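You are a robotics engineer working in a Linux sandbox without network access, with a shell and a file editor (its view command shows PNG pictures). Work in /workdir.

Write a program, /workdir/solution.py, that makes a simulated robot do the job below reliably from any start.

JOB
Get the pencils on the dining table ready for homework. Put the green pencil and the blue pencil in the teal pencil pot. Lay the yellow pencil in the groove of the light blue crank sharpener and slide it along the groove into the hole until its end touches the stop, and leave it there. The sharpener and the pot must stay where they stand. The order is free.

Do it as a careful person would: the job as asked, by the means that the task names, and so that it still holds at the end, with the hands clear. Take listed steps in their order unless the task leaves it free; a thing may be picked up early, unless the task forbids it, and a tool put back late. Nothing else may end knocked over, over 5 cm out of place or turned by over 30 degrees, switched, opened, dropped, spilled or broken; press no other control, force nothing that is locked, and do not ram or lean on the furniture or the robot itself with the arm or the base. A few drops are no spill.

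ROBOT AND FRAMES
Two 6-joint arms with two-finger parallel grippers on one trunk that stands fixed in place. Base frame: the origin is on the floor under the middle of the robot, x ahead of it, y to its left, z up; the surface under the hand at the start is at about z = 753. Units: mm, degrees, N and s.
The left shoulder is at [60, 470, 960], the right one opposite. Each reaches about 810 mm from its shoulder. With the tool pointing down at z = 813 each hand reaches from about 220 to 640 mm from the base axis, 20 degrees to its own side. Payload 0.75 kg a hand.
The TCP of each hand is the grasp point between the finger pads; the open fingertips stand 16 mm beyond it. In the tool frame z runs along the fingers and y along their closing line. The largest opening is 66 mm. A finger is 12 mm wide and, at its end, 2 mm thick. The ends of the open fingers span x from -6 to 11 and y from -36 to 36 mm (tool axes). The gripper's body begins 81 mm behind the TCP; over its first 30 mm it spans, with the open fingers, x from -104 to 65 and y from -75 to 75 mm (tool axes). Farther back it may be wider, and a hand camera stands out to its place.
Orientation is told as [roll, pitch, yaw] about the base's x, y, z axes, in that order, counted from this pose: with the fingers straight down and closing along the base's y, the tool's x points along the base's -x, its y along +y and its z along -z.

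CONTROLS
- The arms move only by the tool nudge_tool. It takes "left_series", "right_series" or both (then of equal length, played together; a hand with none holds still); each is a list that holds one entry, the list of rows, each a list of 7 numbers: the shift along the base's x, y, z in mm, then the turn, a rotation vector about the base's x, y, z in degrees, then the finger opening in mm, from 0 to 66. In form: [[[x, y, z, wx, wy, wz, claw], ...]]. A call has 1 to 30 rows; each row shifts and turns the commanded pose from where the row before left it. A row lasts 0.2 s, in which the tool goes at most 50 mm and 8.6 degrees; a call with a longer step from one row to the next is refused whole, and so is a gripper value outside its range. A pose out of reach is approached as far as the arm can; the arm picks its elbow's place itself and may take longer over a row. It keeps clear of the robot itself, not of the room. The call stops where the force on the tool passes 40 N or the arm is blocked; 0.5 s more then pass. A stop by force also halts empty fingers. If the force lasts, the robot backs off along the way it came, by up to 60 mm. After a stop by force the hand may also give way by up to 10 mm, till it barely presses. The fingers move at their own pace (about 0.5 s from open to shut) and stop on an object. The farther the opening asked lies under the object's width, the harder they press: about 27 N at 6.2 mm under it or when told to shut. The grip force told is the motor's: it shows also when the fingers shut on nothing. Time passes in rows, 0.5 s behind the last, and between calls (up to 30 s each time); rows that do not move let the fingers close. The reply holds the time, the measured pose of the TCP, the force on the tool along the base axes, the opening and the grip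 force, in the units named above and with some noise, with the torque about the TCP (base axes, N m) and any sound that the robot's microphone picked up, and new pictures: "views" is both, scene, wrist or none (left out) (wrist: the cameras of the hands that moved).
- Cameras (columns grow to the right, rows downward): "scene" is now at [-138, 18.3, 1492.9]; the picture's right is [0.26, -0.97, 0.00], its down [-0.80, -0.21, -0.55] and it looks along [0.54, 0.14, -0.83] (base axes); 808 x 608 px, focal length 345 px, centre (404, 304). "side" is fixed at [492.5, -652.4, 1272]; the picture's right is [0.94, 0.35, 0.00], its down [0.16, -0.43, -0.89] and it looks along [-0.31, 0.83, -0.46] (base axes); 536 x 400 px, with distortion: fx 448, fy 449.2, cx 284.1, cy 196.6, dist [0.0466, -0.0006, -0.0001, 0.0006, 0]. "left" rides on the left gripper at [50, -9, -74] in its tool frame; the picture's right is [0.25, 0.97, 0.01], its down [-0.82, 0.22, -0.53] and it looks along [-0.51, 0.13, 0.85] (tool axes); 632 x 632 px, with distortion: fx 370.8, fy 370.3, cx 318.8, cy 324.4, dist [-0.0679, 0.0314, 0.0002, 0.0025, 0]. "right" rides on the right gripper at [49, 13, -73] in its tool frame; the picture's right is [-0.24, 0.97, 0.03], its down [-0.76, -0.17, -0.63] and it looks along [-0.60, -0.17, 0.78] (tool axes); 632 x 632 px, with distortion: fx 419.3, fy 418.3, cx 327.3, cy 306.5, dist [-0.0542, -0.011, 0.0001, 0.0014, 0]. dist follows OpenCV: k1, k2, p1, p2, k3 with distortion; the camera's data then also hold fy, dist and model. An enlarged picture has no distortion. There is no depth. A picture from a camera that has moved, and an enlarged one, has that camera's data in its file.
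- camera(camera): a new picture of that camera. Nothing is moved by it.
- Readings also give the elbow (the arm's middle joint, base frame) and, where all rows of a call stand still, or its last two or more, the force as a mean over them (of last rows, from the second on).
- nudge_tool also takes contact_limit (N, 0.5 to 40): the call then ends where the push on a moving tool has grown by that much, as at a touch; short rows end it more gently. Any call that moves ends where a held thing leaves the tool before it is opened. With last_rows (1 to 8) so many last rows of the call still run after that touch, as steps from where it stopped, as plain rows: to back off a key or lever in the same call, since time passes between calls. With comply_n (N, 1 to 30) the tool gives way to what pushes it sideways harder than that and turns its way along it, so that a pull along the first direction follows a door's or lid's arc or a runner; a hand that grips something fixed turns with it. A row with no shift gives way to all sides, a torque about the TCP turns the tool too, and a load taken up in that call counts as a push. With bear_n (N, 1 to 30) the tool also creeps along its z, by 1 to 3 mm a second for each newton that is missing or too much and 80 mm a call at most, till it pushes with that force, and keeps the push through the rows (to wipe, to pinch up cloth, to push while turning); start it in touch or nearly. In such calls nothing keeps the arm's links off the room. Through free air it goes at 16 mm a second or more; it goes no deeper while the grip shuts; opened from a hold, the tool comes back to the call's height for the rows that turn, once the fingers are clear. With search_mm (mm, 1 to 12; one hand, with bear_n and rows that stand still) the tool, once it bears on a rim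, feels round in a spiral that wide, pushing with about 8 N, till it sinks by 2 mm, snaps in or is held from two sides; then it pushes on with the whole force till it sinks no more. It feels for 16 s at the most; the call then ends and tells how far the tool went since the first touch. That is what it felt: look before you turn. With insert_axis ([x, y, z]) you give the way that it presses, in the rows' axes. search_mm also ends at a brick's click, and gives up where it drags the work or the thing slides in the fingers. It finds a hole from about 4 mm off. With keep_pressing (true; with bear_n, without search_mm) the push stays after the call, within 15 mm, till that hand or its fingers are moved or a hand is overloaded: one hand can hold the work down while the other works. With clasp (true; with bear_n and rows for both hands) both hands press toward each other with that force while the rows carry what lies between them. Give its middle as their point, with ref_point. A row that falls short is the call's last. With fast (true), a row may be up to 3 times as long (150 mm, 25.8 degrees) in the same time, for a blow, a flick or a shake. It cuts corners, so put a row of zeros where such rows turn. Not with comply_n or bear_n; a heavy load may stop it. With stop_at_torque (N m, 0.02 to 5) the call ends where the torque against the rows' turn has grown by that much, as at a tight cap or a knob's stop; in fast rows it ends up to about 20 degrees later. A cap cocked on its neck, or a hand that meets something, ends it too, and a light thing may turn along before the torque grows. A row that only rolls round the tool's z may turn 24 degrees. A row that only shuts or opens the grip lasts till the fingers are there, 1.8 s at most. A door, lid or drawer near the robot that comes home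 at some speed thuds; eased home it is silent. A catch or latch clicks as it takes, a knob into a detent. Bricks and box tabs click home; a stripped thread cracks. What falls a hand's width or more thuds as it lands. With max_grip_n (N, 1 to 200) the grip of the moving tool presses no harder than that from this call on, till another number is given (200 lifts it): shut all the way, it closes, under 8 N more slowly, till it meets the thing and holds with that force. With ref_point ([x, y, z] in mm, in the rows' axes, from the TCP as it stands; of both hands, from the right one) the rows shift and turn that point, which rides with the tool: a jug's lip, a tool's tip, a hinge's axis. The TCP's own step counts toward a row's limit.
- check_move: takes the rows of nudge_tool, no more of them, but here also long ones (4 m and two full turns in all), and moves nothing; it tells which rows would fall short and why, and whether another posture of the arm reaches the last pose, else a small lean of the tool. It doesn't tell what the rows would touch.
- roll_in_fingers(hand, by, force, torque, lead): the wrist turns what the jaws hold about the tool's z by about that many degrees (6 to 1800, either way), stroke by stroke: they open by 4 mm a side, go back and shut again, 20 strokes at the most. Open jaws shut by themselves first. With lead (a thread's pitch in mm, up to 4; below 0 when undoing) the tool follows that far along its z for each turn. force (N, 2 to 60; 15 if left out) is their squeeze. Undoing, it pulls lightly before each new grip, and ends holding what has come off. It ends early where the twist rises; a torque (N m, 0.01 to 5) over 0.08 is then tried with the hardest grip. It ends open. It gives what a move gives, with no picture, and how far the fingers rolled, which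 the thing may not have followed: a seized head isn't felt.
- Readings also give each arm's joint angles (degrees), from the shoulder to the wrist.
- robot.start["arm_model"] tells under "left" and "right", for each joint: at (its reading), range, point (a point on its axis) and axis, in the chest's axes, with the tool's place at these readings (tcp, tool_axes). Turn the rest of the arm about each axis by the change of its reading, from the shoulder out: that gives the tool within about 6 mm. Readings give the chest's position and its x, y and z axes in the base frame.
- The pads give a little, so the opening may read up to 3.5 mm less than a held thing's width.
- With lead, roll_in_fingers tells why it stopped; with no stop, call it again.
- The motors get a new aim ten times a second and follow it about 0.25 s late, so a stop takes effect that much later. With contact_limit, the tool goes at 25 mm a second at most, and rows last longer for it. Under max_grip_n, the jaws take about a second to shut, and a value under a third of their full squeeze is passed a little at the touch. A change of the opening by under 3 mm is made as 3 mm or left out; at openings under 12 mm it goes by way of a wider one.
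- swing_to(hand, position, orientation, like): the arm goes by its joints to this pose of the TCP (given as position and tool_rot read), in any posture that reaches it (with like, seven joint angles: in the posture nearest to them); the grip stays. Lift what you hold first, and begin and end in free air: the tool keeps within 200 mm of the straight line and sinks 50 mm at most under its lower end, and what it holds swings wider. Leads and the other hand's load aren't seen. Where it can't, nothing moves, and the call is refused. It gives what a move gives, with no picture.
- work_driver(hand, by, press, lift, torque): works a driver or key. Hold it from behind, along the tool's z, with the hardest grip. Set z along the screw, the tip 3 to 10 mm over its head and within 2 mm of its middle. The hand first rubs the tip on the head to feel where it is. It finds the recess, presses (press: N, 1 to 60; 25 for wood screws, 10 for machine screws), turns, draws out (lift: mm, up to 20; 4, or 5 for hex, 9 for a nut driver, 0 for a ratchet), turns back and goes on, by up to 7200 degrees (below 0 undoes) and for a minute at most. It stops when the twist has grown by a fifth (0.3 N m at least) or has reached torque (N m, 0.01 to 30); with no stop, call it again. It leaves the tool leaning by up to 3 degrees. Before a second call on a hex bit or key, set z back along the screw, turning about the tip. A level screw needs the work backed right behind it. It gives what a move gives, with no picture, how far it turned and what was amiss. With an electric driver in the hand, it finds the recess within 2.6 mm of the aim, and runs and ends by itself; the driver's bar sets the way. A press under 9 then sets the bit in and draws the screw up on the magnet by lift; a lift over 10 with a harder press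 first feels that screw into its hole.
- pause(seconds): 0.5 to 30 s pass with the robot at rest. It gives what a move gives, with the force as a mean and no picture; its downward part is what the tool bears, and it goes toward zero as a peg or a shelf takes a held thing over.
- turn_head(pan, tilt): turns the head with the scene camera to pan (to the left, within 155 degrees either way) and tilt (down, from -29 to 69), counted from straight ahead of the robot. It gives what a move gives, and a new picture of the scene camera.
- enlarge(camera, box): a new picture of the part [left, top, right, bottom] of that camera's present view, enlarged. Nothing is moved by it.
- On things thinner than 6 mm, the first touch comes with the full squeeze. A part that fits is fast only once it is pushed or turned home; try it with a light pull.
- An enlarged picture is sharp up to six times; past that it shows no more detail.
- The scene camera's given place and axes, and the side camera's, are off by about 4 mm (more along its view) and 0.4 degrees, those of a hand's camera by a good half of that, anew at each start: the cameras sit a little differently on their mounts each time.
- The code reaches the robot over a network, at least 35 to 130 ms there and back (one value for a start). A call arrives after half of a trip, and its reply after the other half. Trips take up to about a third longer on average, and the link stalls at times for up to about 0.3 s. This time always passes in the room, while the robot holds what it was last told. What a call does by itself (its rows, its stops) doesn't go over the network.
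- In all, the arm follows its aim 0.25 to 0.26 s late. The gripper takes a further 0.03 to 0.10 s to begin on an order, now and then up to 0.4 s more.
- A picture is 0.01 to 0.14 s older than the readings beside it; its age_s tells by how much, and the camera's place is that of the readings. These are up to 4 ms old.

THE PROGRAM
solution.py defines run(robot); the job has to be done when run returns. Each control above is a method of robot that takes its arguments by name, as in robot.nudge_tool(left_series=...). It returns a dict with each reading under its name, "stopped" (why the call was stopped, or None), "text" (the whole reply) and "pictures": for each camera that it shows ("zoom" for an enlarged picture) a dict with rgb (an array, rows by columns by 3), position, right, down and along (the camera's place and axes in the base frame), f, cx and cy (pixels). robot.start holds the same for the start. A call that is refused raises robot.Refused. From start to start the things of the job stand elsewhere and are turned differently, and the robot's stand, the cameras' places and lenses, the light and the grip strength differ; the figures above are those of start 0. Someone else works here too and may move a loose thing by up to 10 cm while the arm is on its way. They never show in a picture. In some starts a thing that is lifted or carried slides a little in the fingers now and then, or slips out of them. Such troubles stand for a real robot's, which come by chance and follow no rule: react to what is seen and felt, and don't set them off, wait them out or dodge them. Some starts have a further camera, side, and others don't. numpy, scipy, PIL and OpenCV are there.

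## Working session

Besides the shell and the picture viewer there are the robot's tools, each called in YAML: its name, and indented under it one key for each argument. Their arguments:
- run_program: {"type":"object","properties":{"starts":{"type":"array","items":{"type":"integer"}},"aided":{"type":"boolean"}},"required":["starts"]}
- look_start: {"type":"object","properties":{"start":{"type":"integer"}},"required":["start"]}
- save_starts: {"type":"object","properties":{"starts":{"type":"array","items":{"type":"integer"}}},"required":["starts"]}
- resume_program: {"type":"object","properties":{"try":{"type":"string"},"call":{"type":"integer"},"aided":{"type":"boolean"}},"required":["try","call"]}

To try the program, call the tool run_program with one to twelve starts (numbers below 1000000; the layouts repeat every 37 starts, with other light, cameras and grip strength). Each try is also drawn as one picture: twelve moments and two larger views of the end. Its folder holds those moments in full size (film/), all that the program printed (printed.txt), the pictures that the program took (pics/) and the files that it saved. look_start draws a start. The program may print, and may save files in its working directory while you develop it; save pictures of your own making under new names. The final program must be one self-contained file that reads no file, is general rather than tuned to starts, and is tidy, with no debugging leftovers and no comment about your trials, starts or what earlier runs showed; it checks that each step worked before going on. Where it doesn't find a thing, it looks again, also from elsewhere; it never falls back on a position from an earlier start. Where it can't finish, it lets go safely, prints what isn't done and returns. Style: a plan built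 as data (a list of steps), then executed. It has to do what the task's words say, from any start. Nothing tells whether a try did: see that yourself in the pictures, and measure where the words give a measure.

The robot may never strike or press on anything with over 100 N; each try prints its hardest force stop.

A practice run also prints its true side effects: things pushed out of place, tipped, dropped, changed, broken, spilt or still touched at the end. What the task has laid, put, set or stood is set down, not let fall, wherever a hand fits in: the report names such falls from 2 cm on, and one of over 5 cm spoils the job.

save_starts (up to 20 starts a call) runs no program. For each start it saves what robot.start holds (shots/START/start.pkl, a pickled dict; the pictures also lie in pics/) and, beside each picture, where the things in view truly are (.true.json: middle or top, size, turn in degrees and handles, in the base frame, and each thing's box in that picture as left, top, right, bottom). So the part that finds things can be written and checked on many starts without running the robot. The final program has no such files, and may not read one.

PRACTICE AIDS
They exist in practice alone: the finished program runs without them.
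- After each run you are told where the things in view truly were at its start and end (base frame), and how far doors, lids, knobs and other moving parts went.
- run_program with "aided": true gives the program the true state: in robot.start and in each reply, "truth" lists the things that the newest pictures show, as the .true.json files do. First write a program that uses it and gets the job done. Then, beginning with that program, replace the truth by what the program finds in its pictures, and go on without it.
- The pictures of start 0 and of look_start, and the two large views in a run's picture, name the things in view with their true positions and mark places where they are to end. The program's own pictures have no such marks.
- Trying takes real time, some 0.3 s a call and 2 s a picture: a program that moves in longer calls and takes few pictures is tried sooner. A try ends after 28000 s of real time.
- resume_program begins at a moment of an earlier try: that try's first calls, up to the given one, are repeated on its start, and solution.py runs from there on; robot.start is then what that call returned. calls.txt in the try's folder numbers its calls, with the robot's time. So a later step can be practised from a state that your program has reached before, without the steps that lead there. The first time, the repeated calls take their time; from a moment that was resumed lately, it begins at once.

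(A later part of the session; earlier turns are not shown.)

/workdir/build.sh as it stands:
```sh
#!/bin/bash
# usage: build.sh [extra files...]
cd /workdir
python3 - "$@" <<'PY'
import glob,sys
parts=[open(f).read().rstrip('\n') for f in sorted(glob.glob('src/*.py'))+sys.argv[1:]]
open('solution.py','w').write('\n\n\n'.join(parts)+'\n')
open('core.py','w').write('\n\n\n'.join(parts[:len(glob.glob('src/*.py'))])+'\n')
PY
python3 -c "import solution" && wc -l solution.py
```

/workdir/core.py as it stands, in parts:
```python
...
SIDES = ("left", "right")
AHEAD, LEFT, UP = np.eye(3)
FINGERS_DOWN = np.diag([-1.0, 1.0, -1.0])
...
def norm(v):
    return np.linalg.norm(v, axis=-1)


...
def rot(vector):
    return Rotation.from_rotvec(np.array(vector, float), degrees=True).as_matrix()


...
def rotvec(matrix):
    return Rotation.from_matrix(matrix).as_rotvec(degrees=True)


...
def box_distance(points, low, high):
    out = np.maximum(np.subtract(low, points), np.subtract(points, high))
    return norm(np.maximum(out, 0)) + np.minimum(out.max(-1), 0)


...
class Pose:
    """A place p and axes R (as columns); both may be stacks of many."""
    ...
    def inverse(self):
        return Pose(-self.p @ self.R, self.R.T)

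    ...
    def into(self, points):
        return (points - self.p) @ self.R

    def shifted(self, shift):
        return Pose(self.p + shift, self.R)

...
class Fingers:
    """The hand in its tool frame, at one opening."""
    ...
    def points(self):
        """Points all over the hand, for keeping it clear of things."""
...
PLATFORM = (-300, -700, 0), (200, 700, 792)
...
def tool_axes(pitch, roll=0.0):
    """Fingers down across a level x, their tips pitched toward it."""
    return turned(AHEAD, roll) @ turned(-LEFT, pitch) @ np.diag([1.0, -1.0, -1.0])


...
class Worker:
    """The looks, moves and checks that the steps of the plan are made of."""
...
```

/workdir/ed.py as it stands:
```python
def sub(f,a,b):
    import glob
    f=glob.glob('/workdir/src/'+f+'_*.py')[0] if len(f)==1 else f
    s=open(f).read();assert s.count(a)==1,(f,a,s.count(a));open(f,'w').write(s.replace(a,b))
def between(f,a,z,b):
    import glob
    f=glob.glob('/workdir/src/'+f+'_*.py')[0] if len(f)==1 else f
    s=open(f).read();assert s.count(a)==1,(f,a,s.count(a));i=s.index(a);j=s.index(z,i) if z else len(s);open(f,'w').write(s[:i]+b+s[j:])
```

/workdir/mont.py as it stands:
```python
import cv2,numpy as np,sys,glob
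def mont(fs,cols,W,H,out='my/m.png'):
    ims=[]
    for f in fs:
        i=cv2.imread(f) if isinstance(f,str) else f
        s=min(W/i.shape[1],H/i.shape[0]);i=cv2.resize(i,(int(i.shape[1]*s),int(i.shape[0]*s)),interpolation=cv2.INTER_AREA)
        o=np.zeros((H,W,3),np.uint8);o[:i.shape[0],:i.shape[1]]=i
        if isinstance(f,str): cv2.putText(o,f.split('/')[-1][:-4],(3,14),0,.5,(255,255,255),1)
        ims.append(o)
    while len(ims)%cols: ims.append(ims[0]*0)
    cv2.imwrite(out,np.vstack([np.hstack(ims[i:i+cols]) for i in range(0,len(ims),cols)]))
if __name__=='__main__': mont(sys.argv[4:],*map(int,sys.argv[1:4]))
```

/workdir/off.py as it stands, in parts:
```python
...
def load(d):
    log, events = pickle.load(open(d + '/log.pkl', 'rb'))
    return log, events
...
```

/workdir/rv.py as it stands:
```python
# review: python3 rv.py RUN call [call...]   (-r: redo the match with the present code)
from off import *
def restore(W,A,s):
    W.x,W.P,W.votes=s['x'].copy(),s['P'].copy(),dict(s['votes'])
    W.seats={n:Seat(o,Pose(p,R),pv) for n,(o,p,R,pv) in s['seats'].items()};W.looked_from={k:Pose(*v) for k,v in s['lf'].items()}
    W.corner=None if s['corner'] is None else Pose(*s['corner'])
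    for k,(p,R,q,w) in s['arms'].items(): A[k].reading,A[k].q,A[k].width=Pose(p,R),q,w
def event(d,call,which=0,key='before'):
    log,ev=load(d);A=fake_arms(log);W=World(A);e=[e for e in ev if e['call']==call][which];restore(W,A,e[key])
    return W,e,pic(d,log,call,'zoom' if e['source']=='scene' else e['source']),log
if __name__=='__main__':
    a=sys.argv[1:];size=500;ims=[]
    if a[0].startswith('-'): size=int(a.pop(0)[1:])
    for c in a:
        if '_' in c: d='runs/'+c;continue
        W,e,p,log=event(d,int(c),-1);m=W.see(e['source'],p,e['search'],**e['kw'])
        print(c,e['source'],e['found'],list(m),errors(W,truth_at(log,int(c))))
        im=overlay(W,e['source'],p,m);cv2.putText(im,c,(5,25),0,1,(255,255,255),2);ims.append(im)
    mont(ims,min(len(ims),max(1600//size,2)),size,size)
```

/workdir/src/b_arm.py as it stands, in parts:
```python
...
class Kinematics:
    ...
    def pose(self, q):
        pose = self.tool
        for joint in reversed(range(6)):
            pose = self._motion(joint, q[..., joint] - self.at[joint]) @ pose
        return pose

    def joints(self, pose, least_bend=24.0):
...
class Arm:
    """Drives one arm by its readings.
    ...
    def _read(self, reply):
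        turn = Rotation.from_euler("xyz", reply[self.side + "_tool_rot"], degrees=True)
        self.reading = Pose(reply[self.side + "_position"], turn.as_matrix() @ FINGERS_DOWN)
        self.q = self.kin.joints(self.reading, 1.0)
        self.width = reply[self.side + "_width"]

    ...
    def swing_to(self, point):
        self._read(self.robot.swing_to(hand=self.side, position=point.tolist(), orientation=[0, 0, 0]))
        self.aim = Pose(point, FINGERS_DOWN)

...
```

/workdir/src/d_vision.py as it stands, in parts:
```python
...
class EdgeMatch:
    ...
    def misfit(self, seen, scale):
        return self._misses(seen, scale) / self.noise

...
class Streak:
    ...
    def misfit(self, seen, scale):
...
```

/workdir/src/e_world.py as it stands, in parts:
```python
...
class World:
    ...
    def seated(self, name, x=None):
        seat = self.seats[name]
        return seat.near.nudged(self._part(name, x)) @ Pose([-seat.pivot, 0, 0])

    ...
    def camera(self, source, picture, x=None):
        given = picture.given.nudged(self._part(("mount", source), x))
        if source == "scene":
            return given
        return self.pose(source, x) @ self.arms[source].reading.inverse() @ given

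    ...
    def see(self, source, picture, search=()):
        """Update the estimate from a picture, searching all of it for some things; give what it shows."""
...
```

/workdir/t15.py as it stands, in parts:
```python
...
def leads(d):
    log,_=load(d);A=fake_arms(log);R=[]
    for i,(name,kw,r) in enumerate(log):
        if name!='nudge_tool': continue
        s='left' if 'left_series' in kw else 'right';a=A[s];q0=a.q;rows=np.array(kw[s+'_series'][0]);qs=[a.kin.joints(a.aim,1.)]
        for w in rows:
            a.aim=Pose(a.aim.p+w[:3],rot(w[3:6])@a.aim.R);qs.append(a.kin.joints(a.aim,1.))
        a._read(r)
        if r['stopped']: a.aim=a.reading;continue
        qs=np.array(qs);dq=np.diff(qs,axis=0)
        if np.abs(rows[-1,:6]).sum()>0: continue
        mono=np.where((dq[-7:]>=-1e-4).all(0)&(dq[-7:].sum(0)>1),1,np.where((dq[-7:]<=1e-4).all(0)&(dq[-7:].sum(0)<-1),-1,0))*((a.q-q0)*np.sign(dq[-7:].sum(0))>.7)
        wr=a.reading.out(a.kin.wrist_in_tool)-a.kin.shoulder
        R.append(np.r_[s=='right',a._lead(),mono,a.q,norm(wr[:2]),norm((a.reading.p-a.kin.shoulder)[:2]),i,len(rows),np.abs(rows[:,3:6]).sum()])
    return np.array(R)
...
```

View /workdir/my/m.png

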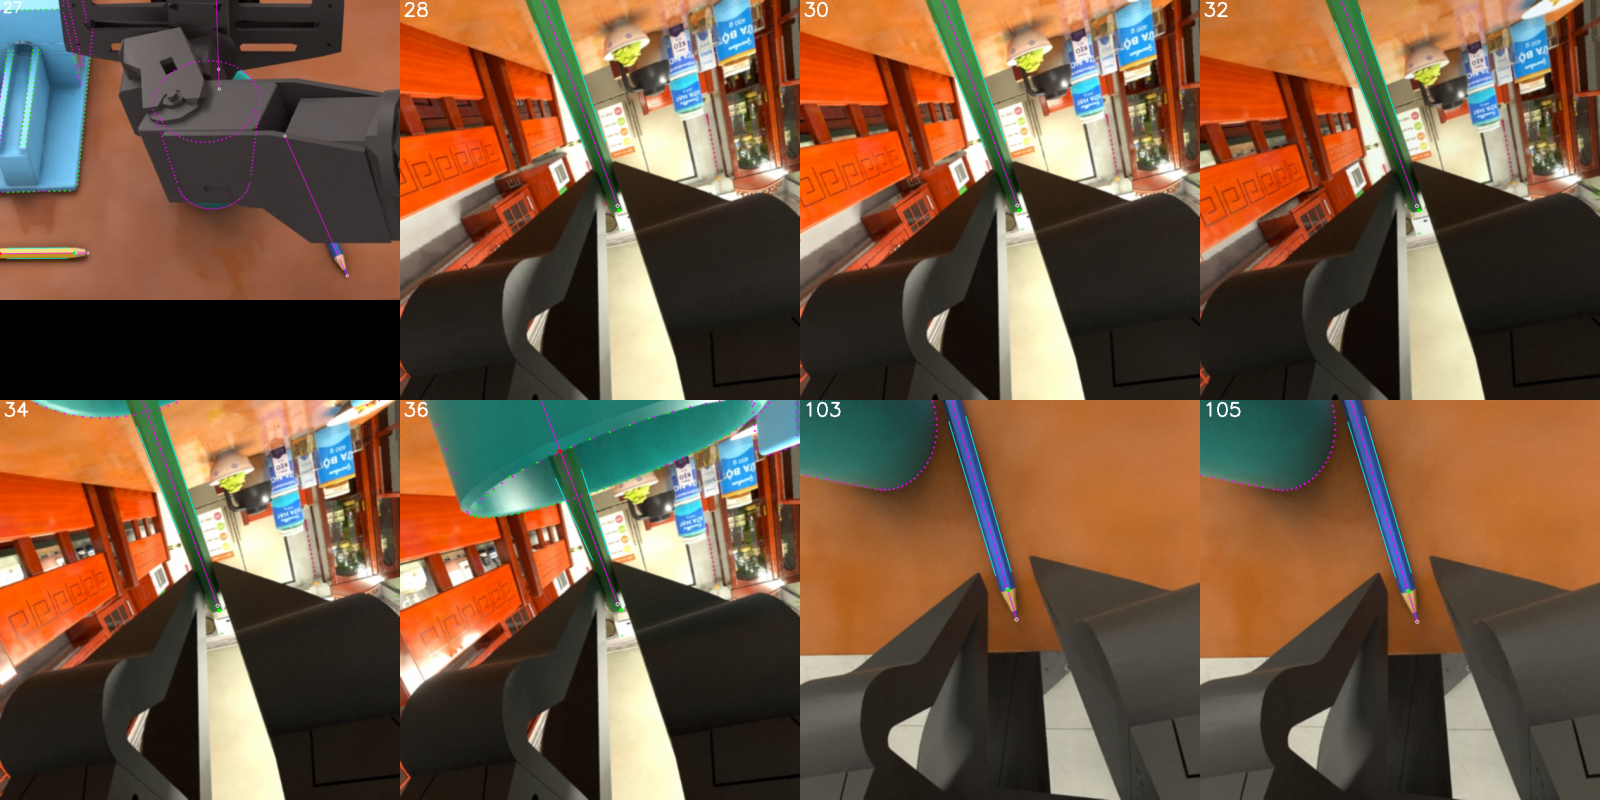

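```bash
cd /workdir && python3 - <<'E'
import pickle
log,_=pickle.load(open('runs/011_start3/log.pkl','rb'))
for i in (1,104,106): print(i,log[i][1] if i==1 else '',log[i][2]['text'][:900],'\n',[k for k in log[i][2] if not k.startswith(('left','right'))])
E
grep -v "see scene" runs/011_start3/trace.txt | tail -32; python3 t17.py runs/011_start3
```

```text
1 {'hand': 'left', 'position': [250.0, 450.0, 1060.0], 'orientation': [0, 0, 0]} time: 1.6
left_position: [253.4, 449.1, 1057.8]
left_tool_rot: [-0.1, 0.4, 0.0]
left_force: [10.3, -2.5, 5.2]
left_moment: [0.0, -0.39, 0.02]
left_width: 66.0
left_grip_force: 0.0
left_joint angles: [6.1, -31.0, 0.0, 119.1, 0.1, 92.4, 6.0]
left_elbow: [-42.8, 480.9, 1247.9]
right_position: [341.6, -92.4, 1034.6]
right_tool_rot: [-0.8, 0.5, 0.0]
right_force: [-7.8, -10.5, -6.8]
right_moment: [0.24, -0.24, 0.02]
right_width: 66.0
right_grip_force: 0.0
right_joint angles: [53.3, 23.7, 0.0, 61.7, 0.0, 95.5, 53.2]
right_elbow: [165.1, -328.9, 1210.9]
chest position: [-0.1, -0.0, 960.1]
chest axes: [[1.0, 0.0001, 0.0], [-0.0001, 1.0, 0.0], [0.0, 0.0, 1.0]]
head pan, tilt: [-6.3, 50.3] 
 ['stopped', 'text', 'time', 'chest position', 'chest axes', 'head pan, tilt', 'truth', 'pictures']
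104  time: 163.6
left_position: [252.0, 449.6, 1057.2]
left_tool_rot: [-0.1, 0.6, 0.1]
left_force: [7.7, 0.8, 2.7]
left_moment: [-0.04, -0.41, -0.06]
left_width: 66.0
left_grip_force: 0.1
left_joint angles: [5.9, -31.3, 0.0, 119.4, 0.1, 92.5, 6.0]
left_elbow: [-43.9, 481.0, 1247.1]
right_position: [286.4, -46.4, 788.7]
right_tool_rot: [-0.5, 22.9, -164.7]
right_force: [-0.1, -0.1, 5.6]
right_moment: [-0.33, 0.03, -0.15]
right_width: 20.5
right_grip_force: 0.1
right_joint angles: [69.3, 32.8, 0.0, 101.0, -31.7, 36.2, -102.0]
right_elbow: [134.9, -271.0, 1180.0]
right joints allow a turn about the tool's z of: [270.0, 0.0]
chest position: [-0.1, -0.0, 960.1]
chest axes: [[1.0, 0.0, 0.0], [0.0, 1.0, 0.0], [0.0, 0.0, 1.0]]
head pan, tilt: [-0.1, 53.0] 
 ['stopped', 'text', 'time', 'chest position', 'chest axes', 'head pan, tilt', 'truth', 'pictures']
106  time: 166.3
left_position: [252.0, 449.6, 1057.2]
left_tool_rot: [-0.1, 0.6, 0.1]
left_force: [7.9, 0.0, 2.1]
left_moment: [-0.06, -0.37, -0.03]
left_width: 66.0
left_grip_force: 0.1
left_joint angles: [5.9, -31.3, 0.0, 119.4, 0.1, 92.5, 6.0]
left_elbow: [-43.9, 481.0, 1247.1]
right_position: [286.4, -46.4, 788.7]
right_tool_rot: [-0.5, 22.9, -164.7]
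right_force: [-0.6, -0.1, 6.2]
right_moment: [-0.3, 0.05, -0.21]
right_width: 20.5
right_grip_force: 0.1
right_joint angles: [69.3, 32.8, 0.0, 101.0, -31.7, 36.2, -102.0]
right_elbow: [134.9, -271.0, 1180.0]
right joints allow a turn about the tool's z of: [270.0, 0.0]
chest position: [-0.1, -0.0, 960.1]
chest axes: [[1.0, 0.0, 0.0], [0.0, 1.0, 0.0], [0.0, 0.0, 1.0]]
head pan, tilt: [-0.1, 53.0] 
 ['stopped', 'text', 'time', 'chest position', 'chest axes', 'head pan, tilt', 'truth', 'pictures']
175  see left sy tipz 63.1 w 6.2 y in hand [11.1 -0.2 -2.1] pitch -4.8 yaw -0.1 ends [-107.5    1.1   65.6] [-3.5  0.4 65.9]
175 lower_to left
176   shift [-0.6 -0.7 -7.5] [ 0.3 -0.5 -7.2]
177   shift [-0.9 -0.3 -5.2] [ 0.  0. -4.]
178   shift [-0.9 -0.3 -1.3] [ 0.   0.  -0.5]
179   shift [-0.9 -0.3 -0.8] [-0.1 -0.8  0. ]
179  -> tipz 51.4 w 6.2 y in hand [11.1 -0.2 -2.1] pitch -4.8 yaw -0.1 ends [-107.3   -0.4   53.9] [-3.3 -0.7 54.5]
180  see left sy tipz 51.5 w 6.2 y in hand [11.1 -0.2 -2.1] pitch -5.0 yaw -0.1 ends [-107.3   -0.3   53.8] [-3.3 -0.6 55. ]
182 survey
188  -> {'green': 'pot', 'blue': 'table', 'yellow': 'sharpener'}
188 slide_to_stop yellow
191  see left y tipz 66.2 w 0.0 tail [-107.77   -0.49   53.3 ] tip [-147.4    2.9   67.8] sh [426.1 197.9]
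192  see left y tipz 66.1 w 0.0 tail [-107.77   -0.49   53.31] tip [-147.5    2.9   67.7] sh [426.1 197.9]
192 TROUBLE the left camera does not show the sharpener
192 let_go
193 survey
199  -> {'green': 'pot', 'blue': 'table', 'yellow': 'sharpener'}
199 slide_to_stop yellow
202  see left y tipz 68.3 w 0.0 tail [-107.77   -0.51   53.29] tip [-147.5    3.3   69.9] sh [426.1 197.9]
203  see left y tipz 68.2 w 0.0 tail [-107.77   -0.51   53.3 ] tip [-147.5    3.3   69.9] sh [426.1 197.8]
203 TROUBLE the left camera does not show the sharpener
203 let_go
204 survey
210  -> {'green': 'pot', 'blue': 'table', 'yellow': 'sharpener'}
210 slide_to_stop yellow
213  see left y tipz 67.3 w 0.0 tail [-107.77   -0.38   53.24] tip [-148.6    3.6   68.9] sh [426.2 197.8]
214  see left y tipz 67.3 w 0.0 tail [-107.78   -0.37   53.25] tip [-148.6    3.5   68.8] sh [426.2 197.8]
214 TROUBLE the left camera does not show the sharpener
214 let_go
215 survey
221  -> {'green': 'pot', 'blue': 'table', 'yellow': 'sharpener'}
real 817 s
[[ 74.69  -9.98 -25.82  22.08   6.16  -5.56]
 [127.64  70.89 -48.37 -18.32  -4.43  -4.33]
 [ -1.68  13.1    1.19  -2.88  31.9  -23.24]
 [  8.31  -9.58  -3.19 -49.39 -18.65  30.06]]
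[[ -1.68  13.1    1.19  -2.88]
 [ 31.9  -23.24   8.31  -9.58]
 [ -3.19 -49.39 -18.65  30.06]
 [ 11.62   0.     8.21   0.  ]
 [  4.51   0.75   4.87 -11.06]
 [  3.38   0.     4.73   0.  ]]
0 15 5.2 2.98 autocorr 0.65
1 50 8.54 7.64 autocorr 0.77
2 11 15.2 9.67 autocorr 0.38
3 14 7.27 3.61 autocorr 0.1
4 42 11.44 6.45 autocorr 0.65
5 33 24.93 4.29 autocorr 0.18
[]
[[153.   158.   160.   165.   193.   204.   215.  ]
 [103.12   0.74   0.     4.     3.86   3.91   3.82]
 [ 13.53  -2.81  -2.95  -2.1   -0.98  -1.4   -1.28]]
```

```bash
cd /workdir && python3 - <<'E'
from ed import *
sub('t15.py',"        if name!='nudge_tool': continue\n","        if name=='swing_to': A[kw['hand']]._read(r);A[kw['hand']].aim=Pose(kw['position'],FINGERS_DOWN)\n        if name!='nudge_tool': continue\n")
E
cat > t19.py <<'E'
from t15 import *
R=leads('runs/011_start3')
for sd in (1,0):
  for r in R[R[:,0]==sd][:48 if sd else 22]: print(int(r[21]),int(r[19]),r[1:7].round(1),r[7:13].astype(int))
E
python3 t19.py; python3 rv.py -500 011_start3 191 180 175
```

```text
10 466 [ 0.1  0.2 -0.6 -0.   0.2 -0.2] [ 1  1  0  0 -1  0]
11 466 [ 0.1  0.2 -0.6 -0.   0.2 -0.3] [0 0 0 0 0 0]
13 518 [ 0.1 -0.1 -1.3  0.4  0.2  0.2] [ 1  1 -1  1 -1  1]
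14 518 [ 0.1 -0.1 -1.3  0.4  0.2  0.2] [0 0 0 0 0 0]
15 522 [-0.  -0.3 -0.7 -0.  -0.2  0.2] [ 0  1  0  0 -1  0]
16 522 [-0.  -0.3 -0.7 -0.  -0.2  0.2] [0 0 0 0 0 0]
17 523 [-0.1 -0.4  0.2 -0.  -0.4  0.1] [ 0  1  0  0 -1  0]
18 523 [-0.1 -0.4  0.2 -0.  -0.4  0.1] [0 0 0 0 0 0]
19 518 [-0.1 -0.5  0.3 -0.1 -0.3 -0. ] [ 0  0  1  0 -1  0]
20 516 [-0.2  0.  -0.6 -0.1  0.1 -0.1] [0 0 0 0 0 0]
21 516 [-0.2  0.3 -1.1 -0.1  0.3 -0.1] [0 0 0 0 0 0]
22 516 [-0.2  0.2 -1.1 -0.2  0.3 -0.1] [0 0 0 0 0 0]
23 518 [-0.2 -3.  -0.6  0.2 -0.1 -0.1] [ 0 -1  0  0  1  0]
24 518 [-0.2 -3.  -0.6  0.2 -0.1 -0.1] [0 0 0 0 0 0]
26 526 [ 0.3 -0.3 -0.2 -0.7  0.1  0.6] [ 1  0  0 -1  0  1]
28 526 [ 0.3 -0.3 -0.2 -0.7  0.1  0.6] [0 0 0 0 0 0]
29 523 [ 0.2  0.  -0.5 -0.4  0.  -0.4] [ 0  1  1 -1  0  1]
30 523 [ 0.2  0.  -0.5 -0.4  0.  -0.4] [0 0 0 0 0 0]
31 527 [ 0.  -0.3 -0.  -0.6  0.1  0.1] [ 0  1  0 -1 -1  1]
32 527 [ 0.  -0.3 -0.  -0.6  0.1  0.1] [0 0 0 0 0 0]
33 525 [-0.1 -0.1 -0.1 -0.8  0.2  0.2] [ 0  1  1 -1  0  1]
34 525 [-0.1 -0.  -0.2 -0.7  0.3  0.1] [0 0 0 0 0 0]
35 524 [-0.2 -0.3 -0.3 -0.7 -0.1  0.1] [0 1 0 0 0 1]
36 524 [-0.2 -0.3 -0.3 -0.7 -0.1  0.1] [0 0 0 0 0 0]
37 526 [-0.3  0.4 -0.8 -0.3 -0.   0.1] [-1  1  0  0 -1  0]
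38 526 [-0.2 -2.9 -0.5 -0.1  0.3 -0.6] [ 0 -1  0  1  0 -1]
40 443 [-0.1  0.2 -0.3 -0.5 -0.4  0.2] [ 0  0  1  0 -1  0]
41 443 [-0.1  0.2 -0.3 -0.5 -0.3  0.2] [0 0 0 0 0 0]
42 455 [-0.3  0.  -0.8 -0.1 -0.2  0. ] [-1  1 -1  1  0 -1]
43 455 [-0.3  0.  -0.8 -0.1 -0.2 -0. ] [0 0 0 0 0 0]
44 456 [-0.2  0.  -0.7 -0.4 -0.5  0.4] [0 1 0 0 0 0]
45 456 [-0.2 -0.  -0.7 -0.4 -0.5  0.4] [0 0 0 0 0 0]
46 456 [-0.   0.1 -0.5 -0.5 -0.5  0.5] [0 0 0 0 0 1]
47 456 [ 0.2  0.4 -0.3 -0.6 -0.7  0.9] [0 0 0 0 0 1]
48 456 [ 0.1  0.4 -0.3 -0.4 -0.7  0.7] [0 0 0 0 0 0]
49 456 [ 0.1  0.4 -0.2 -0.1 -0.7  0.4] [0 0 0 0 0 0]
50 444 [ 0.2 -2.2 -0.6  0.4  0.3 -0.5] [ 1 -1  1  1  1  0]
51 183 [-0.2 -0.9 -0.1  0.2  0.5 -0.2] [-1 -1  1  1  1 -1]
59 445 [ 0.1  0.  -1.1 -0.1  0.  -0.6] [ 1  1 -1  0 -1 -1]
60 445 [ 0.1 -0.  -1.1 -0.1  0.  -0.6] [0 0 0 0 0 0]
62 432 [-0.1 -0.5  0.6  0.  -0.5 -0.2] [ 1  1  1 -1 -1  1]
63 432 [-0.1 -0.5  0.6  0.1 -0.6 -0.3] [0 0 0 0 0 0]
64 427 [-0.3 -0.3  0.4 -0.3 -0.5  0.2] [ 0  1  1  0 -1  1]
65 427 [-0.3 -0.3  0.4 -0.3 -0.5  0.2] [0 0 0 0 0 0]
66 426 [-0.3  0.1  0.  -0.3 -0.4  0.1] [ 0  1  0  0 -1  0]
67 426 [-0.3  0.1  0.  -0.3 -0.4  0.2] [0 0 0 0 0 0]
68 426 [-0.2  0.1 -0.3 -0.4 -0.3  0.4] [0 1 0 0 0 0]
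69 426 [-0.2  0.2 -0.8 -0.4 -0.4  0.4] [0 0 0 0 0 0]
153 401 [ 0.2 -0.2 -0.9 -0.  -0.1  0.5] [ 1  1 -1  0 -1  1]
154 401 [ 0.  -0.2 -0.9  0.  -0.   0.3] [0 0 0 0 0 0]
156 342 [-0.5  0.2  0.   0.1 -0.4 -0.7] [-1  1  1  0 -1 -1]
157 342 [-0.4  0.2  0.   0.1 -0.4 -0.7] [0 0 0 0 0 0]
158 342 [-0.2  0.  -0.1  0.2  0.1 -0.5] [ 0  1  0  0 -1  0]
159 342 [-0.2  0.  -0.1  0.2  0.1 -0.5] [0 0 0 0 0 0]
160 343 [ 0.2 -0.   0.1  0.2 -0.3 -0.1] [ 0  1  0  0 -1  0]
161 343 [ 0.2 -0.   0.1  0.2 -0.3 -0.1] [0 0 0 0 0 0]
162 343 [ 0.2 -0.2  0.   0.1  0.  -0. ] [ 0  1  0  0 -1  0]
163 343 [ 0.2 -0.2  0.1  0.  -0.3  0. ] [0 0 0 0 0 0]
164 343 [ 0.2 -0.2  0.  -0.1 -0.1  0.3] [0 0 0 0 0 0]
165 345 [ 0.1 -2.2 -0.2 -0.1 -0.2 -0.1] [ 0 -1  0  0  1  0]
166 345 [ 0.1 -2.2 -0.2 -0.1 -0.2 -0.1] [0 0 0 0 0 0]
169 395 [-0.1 -0.4 -0.7  0.   0.1 -0.3] [ 0  0 -1  0  1 -1]
171 395 [-0.1 -0.4 -0.7  0.   0.1 -0.3] [0 0 0 0 0 0]
172 395 [-0.2 -0.4  0.4  0.2 -0.6 -0.2] [ 0  0  0  0 -1  0]
173 395 [-0.2 -0.4  0.4  0.2 -0.6 -0.2] [0 0 0 0 0 0]
174 394 [-0.1 -0.3  0.3  0.2 -0.5 -0.1] [ 0  0  0  0 -1  0]
175 394 [-0.1 -0.3  0.3  0.2 -0.5 -0.1] [0 0 0 0 0 0]
176 395 [ 0.  -0.3  0.4  0.2 -0.6 -0.1] [ 0  0  0  0 -1  0]
177 394 [ 0.2 -0.1  0.4  0.2 -0.6 -0.1] [0 0 0 0 0 0]
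178 394 [ 0.3 -0.1  0.6  0.2 -0.8 -0. ] [0 0 0 0 0 0]
191 left ['yellow'] ['yellow'] s(0.1 -1.1 4.1 |0.2) p(-0.2 -0.8 4.1) g(8.0 6.3 4.6 |47.7) y(0.4 -0.7 3.4 |0.3) b(-0.5 0.2 3.4 |-0.1)
180 left ['sharpener', 'yellow'] ['sharpener', 'yellow'] s(0.2 -1.2 4.0 |0.2) p(-0.1 -0.8 4.0) g(8.1 6.3 4.5 |47.7) b(-0.1 0.2 3.3 |-0.0) y(1.0 -0.8 3.4 |0.0)
175 left ['sharpener', 'yellow'] ['sharpener', 'yellow'] s(0.3 -1.2 4.0 |0.2) p(-0.0 -0.8 4.0) g(8.1 6.3 4.6 |47.7) b(-0.0 0.2 3.3 |-0.0) y(0.8 -0.6 4.7 |-0.2)
```

View /workdir/my/m.png

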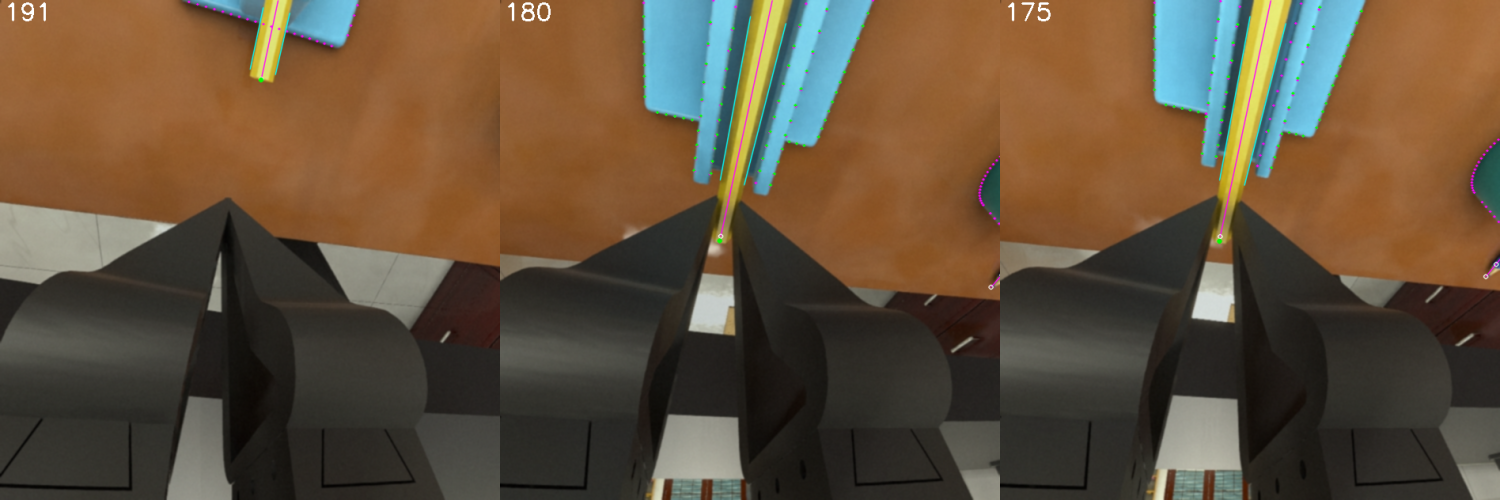

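```bash
cd /workdir && cat > dev/probe_clear.py <<'E'
import pickle, time
def run(robot):
    out = []
    arms = {s: Arm(robot, s) for s in SIDES}
    for s in SIDES: arms[s].swing_to(Worker.PARKED * Worker.MIRROR[s])
    arm = arms["right"]; t = time.time()
    for yaw in (0, 45, 90, 135, 180):
      for pitch in (-15, 0, 24, 35):
        R = rot(UP * yaw) @ tool_axes(float(pitch))
        poses = [arm.aim, Pose([380, -100, 950], rot(UP * (yaw + 180) / 2) @ tool_axes(0.0)), Pose([380, -50, 900], R), Pose([380, -50, 775], R)] + [Pose([x, -50, 775], R) for x in np.arange(345, 215, -5.0)]
        rows = [np.r_[b.p - a.p, rotvec(b.R @ a.R.T), 20].round(3).tolist() for a, b in zip(poses, poses[1:])]
        r = robot.check_move(right_series=[rows])
        out.append((yaw, pitch, [(p.p, p.R) for p in poses], {k: v for k, v in r.items() if k != "pictures"}))
    print(time.time() - t, list(r), out[2][3]["text"][:700])
    pickle.dump(out, open("clear.pkl", "wb"))
E
./build.sh dev/probe_clear.py; cat > t19.py <<'E'
from t15 import *
R=leads('runs/011_start3')
for r in R[(R[:,0]==1)&(R[:,21]>99)&(R[:,21]<124)]: print(int(r[21]),int(r[19]),r[1:7].round(1),r[7:13].astype(int))
E
python3 t19.py
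```

```text
1626 solution.py
100 427 [-0.4 -0.   0.  -0.3 -0.5  0. ] [-1  1  1 -1 -1  1]
101 427 [-0.4 -0.  -0.  -0.4 -0.4  0.1] [0 0 0 0 0 0]
102 429 [-0.2 -0.2 -0.  -0.5 -0.4  0.5] [ 0  1  0 -1 -1  1]
103 429 [-0.2 -0.2 -0.1 -0.5 -0.2  0.7] [0 0 0 0 0 0]
104 429 [ 0.1  1.1 -0.4 -1.1 -0.9  1.4] [0 0 0 0 0 1]
105 429 [ 0.1  1.1 -0.4 -1.1 -0.9  1.4] [0 0 0 0 0 0]
106 429 [ 0.5  3.  -1.1 -2.1 -1.7  3. ] [0 0 0 0 0 0]
107 430 [ 0.5 -0.  -1.  -1.4 -1.8  1.9] [ 0 -1  0  1  1 -1]
109 200 [ 1.3 -1.7  4.1 -0.  -3.4  1.8] [-1 -1  1  1  1  1]
116 417 [ 0.9  1.8  0.3 -1.4 -2.6  1.9] [ 1  1 -1 -1 -1 -1]
117 417 [ 0.9  1.8  0.3 -1.4 -2.6  1.9] [0 0 0 0 0 0]
119 422 [ 0.5  2.4 -0.1 -2.  -2.3  2.9] [-1  1  1 -1 -1  1]
120 422 [ 0.5  2.4 -0.1 -2.  -2.3  2.9] [0 0 0 0 0 0]
121 428 [ 0.8  2.5 -1.1 -2.2 -2.2  3.3] [ 0  1 -1 -1 -1  1]
122 428 [ 0.8  2.5 -1.1 -2.2 -2.2  3.3] [0 0 0 0 0 0]
123 429 [ 1.   3.5 -1.6 -2.6 -2.4  3.9] [ 0  1  0 -1  0  1]
```

run_program:
  starts: [3]
  aided: true

```text
start 3: the program ran to its end; ended at 5 s after 22 calls; force stops 0; side effects: none; picture: runs/012_start3/film.png
truly, at the start (base frame, mm): coloured pencil middle [407.0, -142.0, 758.0], turned -99.0 degrees; pencil pot middle [357.0, 55.0, 802.0], turned -144.0 degrees; coloured pencil middle [332.0, -21.0, 758.0], turned -160.0 degrees; pencil middle [290.0, 195.0, 758.0], turned -90.0 degrees; sharpener bore top [404.0, 198.0, 804.0], turned -89.0 degrees; crank pencil sharpener middle [426.0, 199.0, 804.0], turned -89.0 degrees; sharpener crank middle [531.0, 202.0, 795.0], turned to -0.0 degrees (shut 0.0, open 360.0)
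truly, at the end (base frame, mm): coloured pencil middle [407.0, -142.0, 758.0], turned -99.0 degrees; pencil pot middle [357.0, 55.0, 802.0], turned -144.0 degrees; coloured pencil middle [332.0, -21.0, 758.0], turned -160.0 degrees; pencil middle [290.0, 195.0, 758.0], turned -90.0 degrees; sharpener bore top [404.0, 198.0, 804.0], turned -89.0 degrees; crank pencil sharpener middle [426.0, 199.0, 804.0], turned -89.0 degrees
truly, parts that move: sharpener crank turns from 0 (shut) to 360 (open) degrees: -0 at the start, -0 to -0 on the way, -0 at the end
6.37136173248291 ['stopped', 'text', 'right hand would fall short', 'truth', 'pictures'] right hand would fall short: row 2, 3, 4, 5, 6, 7, 8, 9, 10, 11, 12, 13, 14, 15, 16, 17, 18, 19, 20, 21, 22, 23, 24, 25, 26, 27, 28, 29 (row 2: joint 6 at its end (1 is at the shoulder); short by 45.0 mm and 58.0 degrees; no clear posture reaches the last pose from here; it does with the tool turned by [-10.0, 11.0, -4.0] degrees about the base axes)
```

```bash
cd /workdir && cat > dev/probe_clear.py <<'E'
import pickle, time
def run(robot):
    out = []
    arms = {s: Arm(robot, s) for s in SIDES}
    for s in SIDES: arms[s].swing_to(Worker.PARKED * Worker.MIRROR[s])
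    arm = arms["right"]; t = time.time()
    for yaw, y in ((20, -50), (0, -50), (0, -200), (-45, -50), (-90, -50), (-135, -50), (180, -50), (135, -50), (90, -50)):
      for pitch in (-15, 0, 12, 24, 35):
        R = rot(UP * yaw) @ tool_axes(float(pitch))
        poses = [arm.aim, arm.kin.pose((arm.q + arm.kin.joints(Pose([380, y, 900], R))) / 2), Pose([380, y, 900], R), Pose([380, y, 775], R)] + [Pose([x, y, 775], R) for x in np.arange(345, 215, -5.0)]
        rows = [np.r_[b.p - a.p, rotvec(b.R @ a.R.T), 20].round(3).tolist() for a, b in zip(poses, poses[1:])]
        r = robot.check_move(right_series=[rows])
        out.append((yaw, pitch, [(p.p, p.R) for p in poses], {k: v for k, v in r.items() if k != "pictures"}))
    r = robot.check_move(right_series=[[[0, 0, 5, 0, 0, 0, 20]]]); r.pop("truth"); print(r)
    pickle.dump(out, open("clear.pkl", "wb"))
E
./build.sh dev/probe_clear.py
```

```text
1626 solution.py
```

run_program:
  starts: [3]
  aided: true

```text
start 3: the program ran to its end; ended at 6 s after 48 calls; force stops 0; side effects: none; picture: runs/013_start3/film.png
truly, at the start (base frame, mm): coloured pencil middle [407.0, -142.0, 758.0], turned -99.0 degrees; pencil pot middle [357.0, 55.0, 802.0], turned -144.0 degrees; coloured pencil middle [332.0, -21.0, 758.0], turned -160.0 degrees; pencil middle [290.0, 195.0, 758.0], turned -90.0 degrees; sharpener bore top [404.0, 198.0, 804.0], turned -89.0 degrees; crank pencil sharpener middle [426.0, 199.0, 804.0], turned -89.0 degrees; sharpener crank middle [531.0, 202.0, 795.0], turned to -0.0 degrees (shut 0.0, open 360.0)
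truly, at the end (base frame, mm): coloured pencil middle [407.0, -142.0, 758.0], turned -99.0 degrees; pencil pot middle [357.0, 55.0, 802.0], turned -144.0 degrees; coloured pencil middle [332.0, -21.0, 758.0], turned -160.0 degrees; pencil middle [290.0, 195.0, 758.0], turned -90.0 degrees; sharpener bore top [404.0, 198.0, 804.0], turned -89.0 degrees; crank pencil sharpener middle [426.0, 199.0, 804.0], turned -89.0 degrees
truly, parts that move: sharpener crank turns from 0 (shut) to 360 (open) degrees: -0 at the start, -0 to -0 on the way, -0 at the end
{'stopped': None, 'text': 'every row is in reach', 'every row is in reach': '', 'pictures': {}}
```

```bash
cd /workdir && cat > t20.py <<'E'
from off import *
import re
out=pickle.load(open('runs/013_start3/clear.pkl','rb'));pts=Fingers(20).points()
print(out[0][3]['right hand would fall short'])
for yaw,pitch,poses,r in out:
    m=re.search(r'\(row (\d+): ([^;]*)',r['text'])
    if not m: print(yaw,pitch,r['text']);continue
    P=Pose(*poses[int(m[1])]).shifted([2.5,0,0]);d=box_distance(P.out(pts),*PLATFORM)
    print(yaw,pitch,P.p,m[2][:30],d.min().round(1),pts[d.argmin()],'edge in tool',P.into(np.array([200,P.p[1],790])).round())
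E
python3 t20.py
```

```text
Traceback (most recent call last):
  File "/workdir/t20.py", line 4, in <module>
    print(out[0][3]['right hand would fall short'])
          ~~~~~~~~~^^^^^^^^^^^^^^^^^^^^^^^^^^^^^^^
KeyError: 'right hand would fall short'
```

```bash
cd /workdir && sed -i '4d' t20.py && python3 t20.py
```

```text
20 -15 every row is in reach
20 0 [222.5 -50.  775. ] the arm would meet the robot's 0.1 [-14. -27. -15.] edge in tool [-21.  -8. -15.]
20 12 [232.5 -50.  775. ] the arm would meet the robot's 2.5 [-17.  -30.5 -22.5] edge in tool [-27. -11. -21.]
20 24 [322.5 -50.  775. ] the arm would meet the robot's 12.2 [-108.  -27.  -80.] edge in tool [-99. -42. -61.]
20 35 [332.5 -50.  775. ] the arm would meet the robot's -3.0 [-108.  -27.  -80.] edge in tool [-93. -45. -84.]
0 -15 every row is in reach
0 0 every row is in reach
0 12 every row is in reach
0 24 [322.5 -50.  775. ] the arm would meet the robot's 12.2 [-108.  -27.  -80.] edge in tool [-106.    0.  -64.]
0 35 [337.5 -50.  775. ] the arm would meet the robot's 1.6 [-108.    -27.    -98.33] edge in tool [-104.    0.  -91.]
0 -15 every row is in reach
0 0 every row is in reach
0 12 every row is in reach
0 24 [ 322.5 -200.   775. ] the arm would meet the robot's 12.2 [-108.  -27.  -80.] edge in tool [-106.    0.  -64.]
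0 35 [ 337.5 -200.   775. ] the arm would meet the robot's 1.6 [-108.    -27.    -98.33] edge in tool [-104.    0.  -91.]
-45 -15 [227.5 -50.  775. ] the arm would meet the robot's 1.9 [-14.  27. -15.] edge in tool [-23.  19.  -9.]
-45 0 [237.5 -50.  775. ] the arm would meet the robot's 6.7 [-17.   30.5 -22.5] edge in tool [-27.  27. -15.]
-45 12 [242.5 -50.  775. ] the arm would meet the robot's 6.0 [-17.   30.5 -22.5] edge in tool [-26.  30. -21.]
-45 24 [292.5 -50.  775. ] the arm would meet the robot's 12.2 [-108.    9.  -80.] edge in tool [-54.  65. -40.]
-45 35 [302.5 -50.  775. ] the arm would meet the robot's -11.6 [-108.   27.  -80.] edge in tool [-51.  72. -54.]
-90 -15 [237.5 -50.  775. ] the arm would meet the robot's 7.0 [ 18.5  30.5 -22.5] edge in tool [ -4.  38. -14.]
-90 0 [237.5 -50.  775. ] the arm would meet the robot's 8.9 [-17.   30.5 -22.5] edge in tool [ -0.  38. -15.]
-90 12 [237.5 -50.  775. ] the arm would meet the robot's 7.2 [-17.   30.5 -22.5] edge in tool [  3.  37. -15.]
-90 24 [247.5 -50.  775. ] the arm would meet the robot's 13.7 [-20.  34. -30.] edge in tool [  6.  48. -14.]
-90 35 [382.5 -50.  900. ] joint 5 at its end (1 is at th 182.4 [-30.  76. -70.] edge in tool [-63. 182.  90.]
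-135 -15 [247.5 -50.  775. ] the arm would meet the robot's 6.9 [ 22.  34. -30.] edge in tool [ 29.  34. -23.]
-135 0 [237.5 -50.  775. ] the arm would meet the robot's 6.2 [ 18.5  30.5 -22.5] edge in tool [ 27.  27. -15.]
-135 12 [227.5 -50.  775. ] the arm would meet the robot's 0.8 [ 15.  27. -15.] edge in tool [ 22.  19. -11.]
-135 24 [382.5 -50.  900. ] joint 5 at its end (1 is at th 189.7 [ 8.2 11.5 17.5] edge in tool [ 73. 129. 153.]
-135 35 [382.5 -50.  900. ] joint 5 at its end (1 is at th 190.0 [ 8.2 11.5 17.5] edge in tool [ 43. 129. 164.]
180 -15 [252.5 -50.  775. ] the arm would meet the robot's 21.6 [ 26.   10.  -37.5] edge in tool [ 47.  -0. -28.]
180 0 every row is in reach
180 12 every row is in reach
180 24 every row is in reach
180 35 [382.5 -50.  900. ] the arm is stretched 192.7 [ 8.2 10.  17.5] edge in tool [ 86.  -0. 195.]
135 -15 [247.5 -50.  775. ] the arm would meet the robot's 6.9 [ 22. -34. -30.] edge in tool [ 29. -34. -23.]
135 0 [237.5 -50.  775. ] the arm would meet the robot's 6.2 [ 18.5 -30.5 -22.5] edge in tool [ 27. -27. -15.]
135 12 [227.5 -50.  775. ] the arm would meet the robot's 0.8 [ 15. -27. -15.] edge in tool [ 22. -19. -11.]
135 24 [222.5 -50.  775. ] the arm would meet the robot's -0.7 [ 13.5 -24.   -8.5] edge in tool [ 21. -16.  -7.]
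135 35 every row is in reach
90 -15 [237.5 -50.  775. ] the arm would meet the robot's 7.0 [ 18.5 -30.5 -22.5] edge in tool [ -4. -38. -14.]
90 0 [237.5 -50.  775. ] the arm would meet the robot's 8.9 [-17.  -30.5 -22.5] edge in tool [ -0. -38. -15.]
90 12 [237.5 -50.  775. ] the arm would meet the robot's 7.2 [-17.  -30.5 -22.5] edge in tool [  3. -37. -15.]
90 24 [247.5 -50.  775. ] the arm would meet the robot's 13.7 [-20. -34. -30.] edge in tool [  6. -48. -14.]
90 35 [252.5 -50.  775. ] the arm would meet the robot's 15.1 [-27. -38. -45.] edge in tool [  9. -52. -12.]
```

```bash
cd /workdir && cat >> t20.py <<'E'
Ps=[Pose(*poses[int(m[1])]).shifted([2.5,0,0]) for yaw,pitch,poses,r in out for m in [re.search(r'\(row (\d+): the arm would',r['text'])] if m]
Ps.append(Pose([286.4,-46.4,788.7],Rotation.from_euler('xyz',[-.5,22.9,-164.7],degrees=True).as_matrix()@FINGERS_DOWN))
free=[Pose(*poses[-1]) for yaw,pitch,poses,r in out if r['text'].startswith('every')]
slack=np.minimum(1+.06*norm(pts-Fingers.END),10)
for x,z in((200,792),(200,805),(200,815),(203,815),(195,815),(200,820)):
    f=lambda P:(box_distance(P.out(pts),(-300,-700,0),(x,700,z))-slack).min()
    print(x,z,np.array([f(P) for P in Ps]).round().astype(int),np.array([f(P) for P in free]).round().astype(int))
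E
python3 t20.py | tail -6
```

```text
200 792 [ -4  -2   2 -13   2  -8   2  -8  -2   2   2   2 -22   3   5   3   9   2   2  -3  16   2   2  -3  -4   3   5   3   9   9  18] [-2  7  2 -3  7  2 -3  1  5  4 -5]
200 805 [ -8  -8 -11 -21 -11 -17 -11 -17  -6  -5  -5 -11 -22  -4  -1  -3   4  -6  -5  -8   5  -6  -5  -8  -6  -4  -1  -3   4   2   5] [ -5   5  -5 -10   5  -5 -10  -5   1   4  -5]
200 815 [-13 -13 -20 -23 -19 -17 -19 -17  -9  -8 -10 -21 -29  -6  -4  -6   3 -10  -8 -11  -5 -10  -8 -11  -9  -6  -4  -6   3  -8  -5] [ -7   2  -8 -13   2  -8 -13  -8  -2   4  -7]
203 815 [-15 -13 -21 -26 -21 -20 -21 -20 -11  -8 -13 -21 -31  -9  -7  -7   0 -11 -10 -11  -5 -11 -10 -11 -12  -9  -7  -7   0  -8  -5] [-10  -1  -8 -14  -1  -8 -14 -10  -3   1 -10]
195 815 [ -8  -9 -15 -18 -14 -16 -14 -16  -4  -5  -7 -21 -24  -1   1  -1   4  -9  -7  -7  -5  -9  -7  -7  -7  -1   1  -1   4  -8  -5] [ -3   7  -4 -11   7  -4 -11  -6   2   9  -4]
200 820 [-13 -14 -20 -23 -19 -21 -19 -21  -9 -10 -12 -26 -29  -7  -6  -6  -1 -14 -12 -12 -10 -14 -12 -12 -12  -7  -6  -6  -1 -13 -10] [ -8   2  -9 -16   2  -9 -16 -11  -3   4  -9]
```

```bash
cd /workdir && cat > t21.py <<'E'
from rv import *
d='runs/011_start3'
W0,_,_,_=event(d,24,-1,'after');good=W0.seated('green')
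for c in (24,28,34,36,41,43,45,48):
    W,e,p,log=event(d,c,-1);cam=W.camera('right',p);b=W.pose('green');m=W.see('right',p)['green']
    print(c,m.misfit(cam.inverse()@b,1),m.misfit(cam.inverse()@W.pose('right')@good,1),m.open)
E
python3 t21.py; python3 rv.py -500 011_start3 24 25 41
```

```text
24 [ 0.16 -0.69  0.56  1.42  1.18] [ 0.03 -0.18  0.53  1.12  0.16] [False  True]
28 [ 0.4   0.48  0.36  0.9  -0.05] [0.25 0.48 0.32 0.81 0.08] [False  True]
34 [ 0.23  0.27  0.23  0.87 -0.25] [ 0.21  0.55  0.24  0.91 -0.45] [False  True]
36 [-0.63 -2.54  0.09  9.52 -0.42] [ 3.66  1.72 -0.13  9.42  2.08] [False  True]
41 [ 4.98  1.9  -1.72 -3.76  1.57] [6.29 0.52 0.94 7.47 0.69] [False  True]
43 [ 9.71  4.32 -0.82  0.24  2.11] [14.69  3.71  1.35 10.16  1.97] [False  True]
45 [ 0.32 -1.32 -0.52  2.38  0.98] [16.19  2.01  1.75 13.22  2.97] [False  True]
48 [ 7.32  2.55 -0.28  1.93  2.79] [25.27  5.62  2.37 14.73  5.27] [False  True]
24 right ['green'] ['green'] s(0.7 -1.0 2.3 |0.2) p(0.4 -0.6 2.3) g(-0.3 -1.5 2.3 |-0.2) b(0.3 -0.4 1.6 |-0.5) y(0.9 -0.4 1.6 |0.0)
25 scene ['sharpener', 'pot', 'green', 'blue', 'yellow'] ['sharpener', 'pot', 'green', 'blue', 'yellow'] s(0.7 -1.1 2.4 |0.1) p(0.4 -0.7 2.4) g(-0.3 -1.4 2.0 |-0.2) b(0.2 -0.4 1.8 |-0.6) y(0.8 -0.5 1.7 |0.0)
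41 right ['green'] ['green'] s(0.5 -1.2 3.0 |0.1) p(-4.6 30.4 3.0) g(2.9 1.1 15.6 |-2.6) b(-0.9 2.7 2.3 |2.4) y(0.9 -0.8 2.3 |0.1)
```

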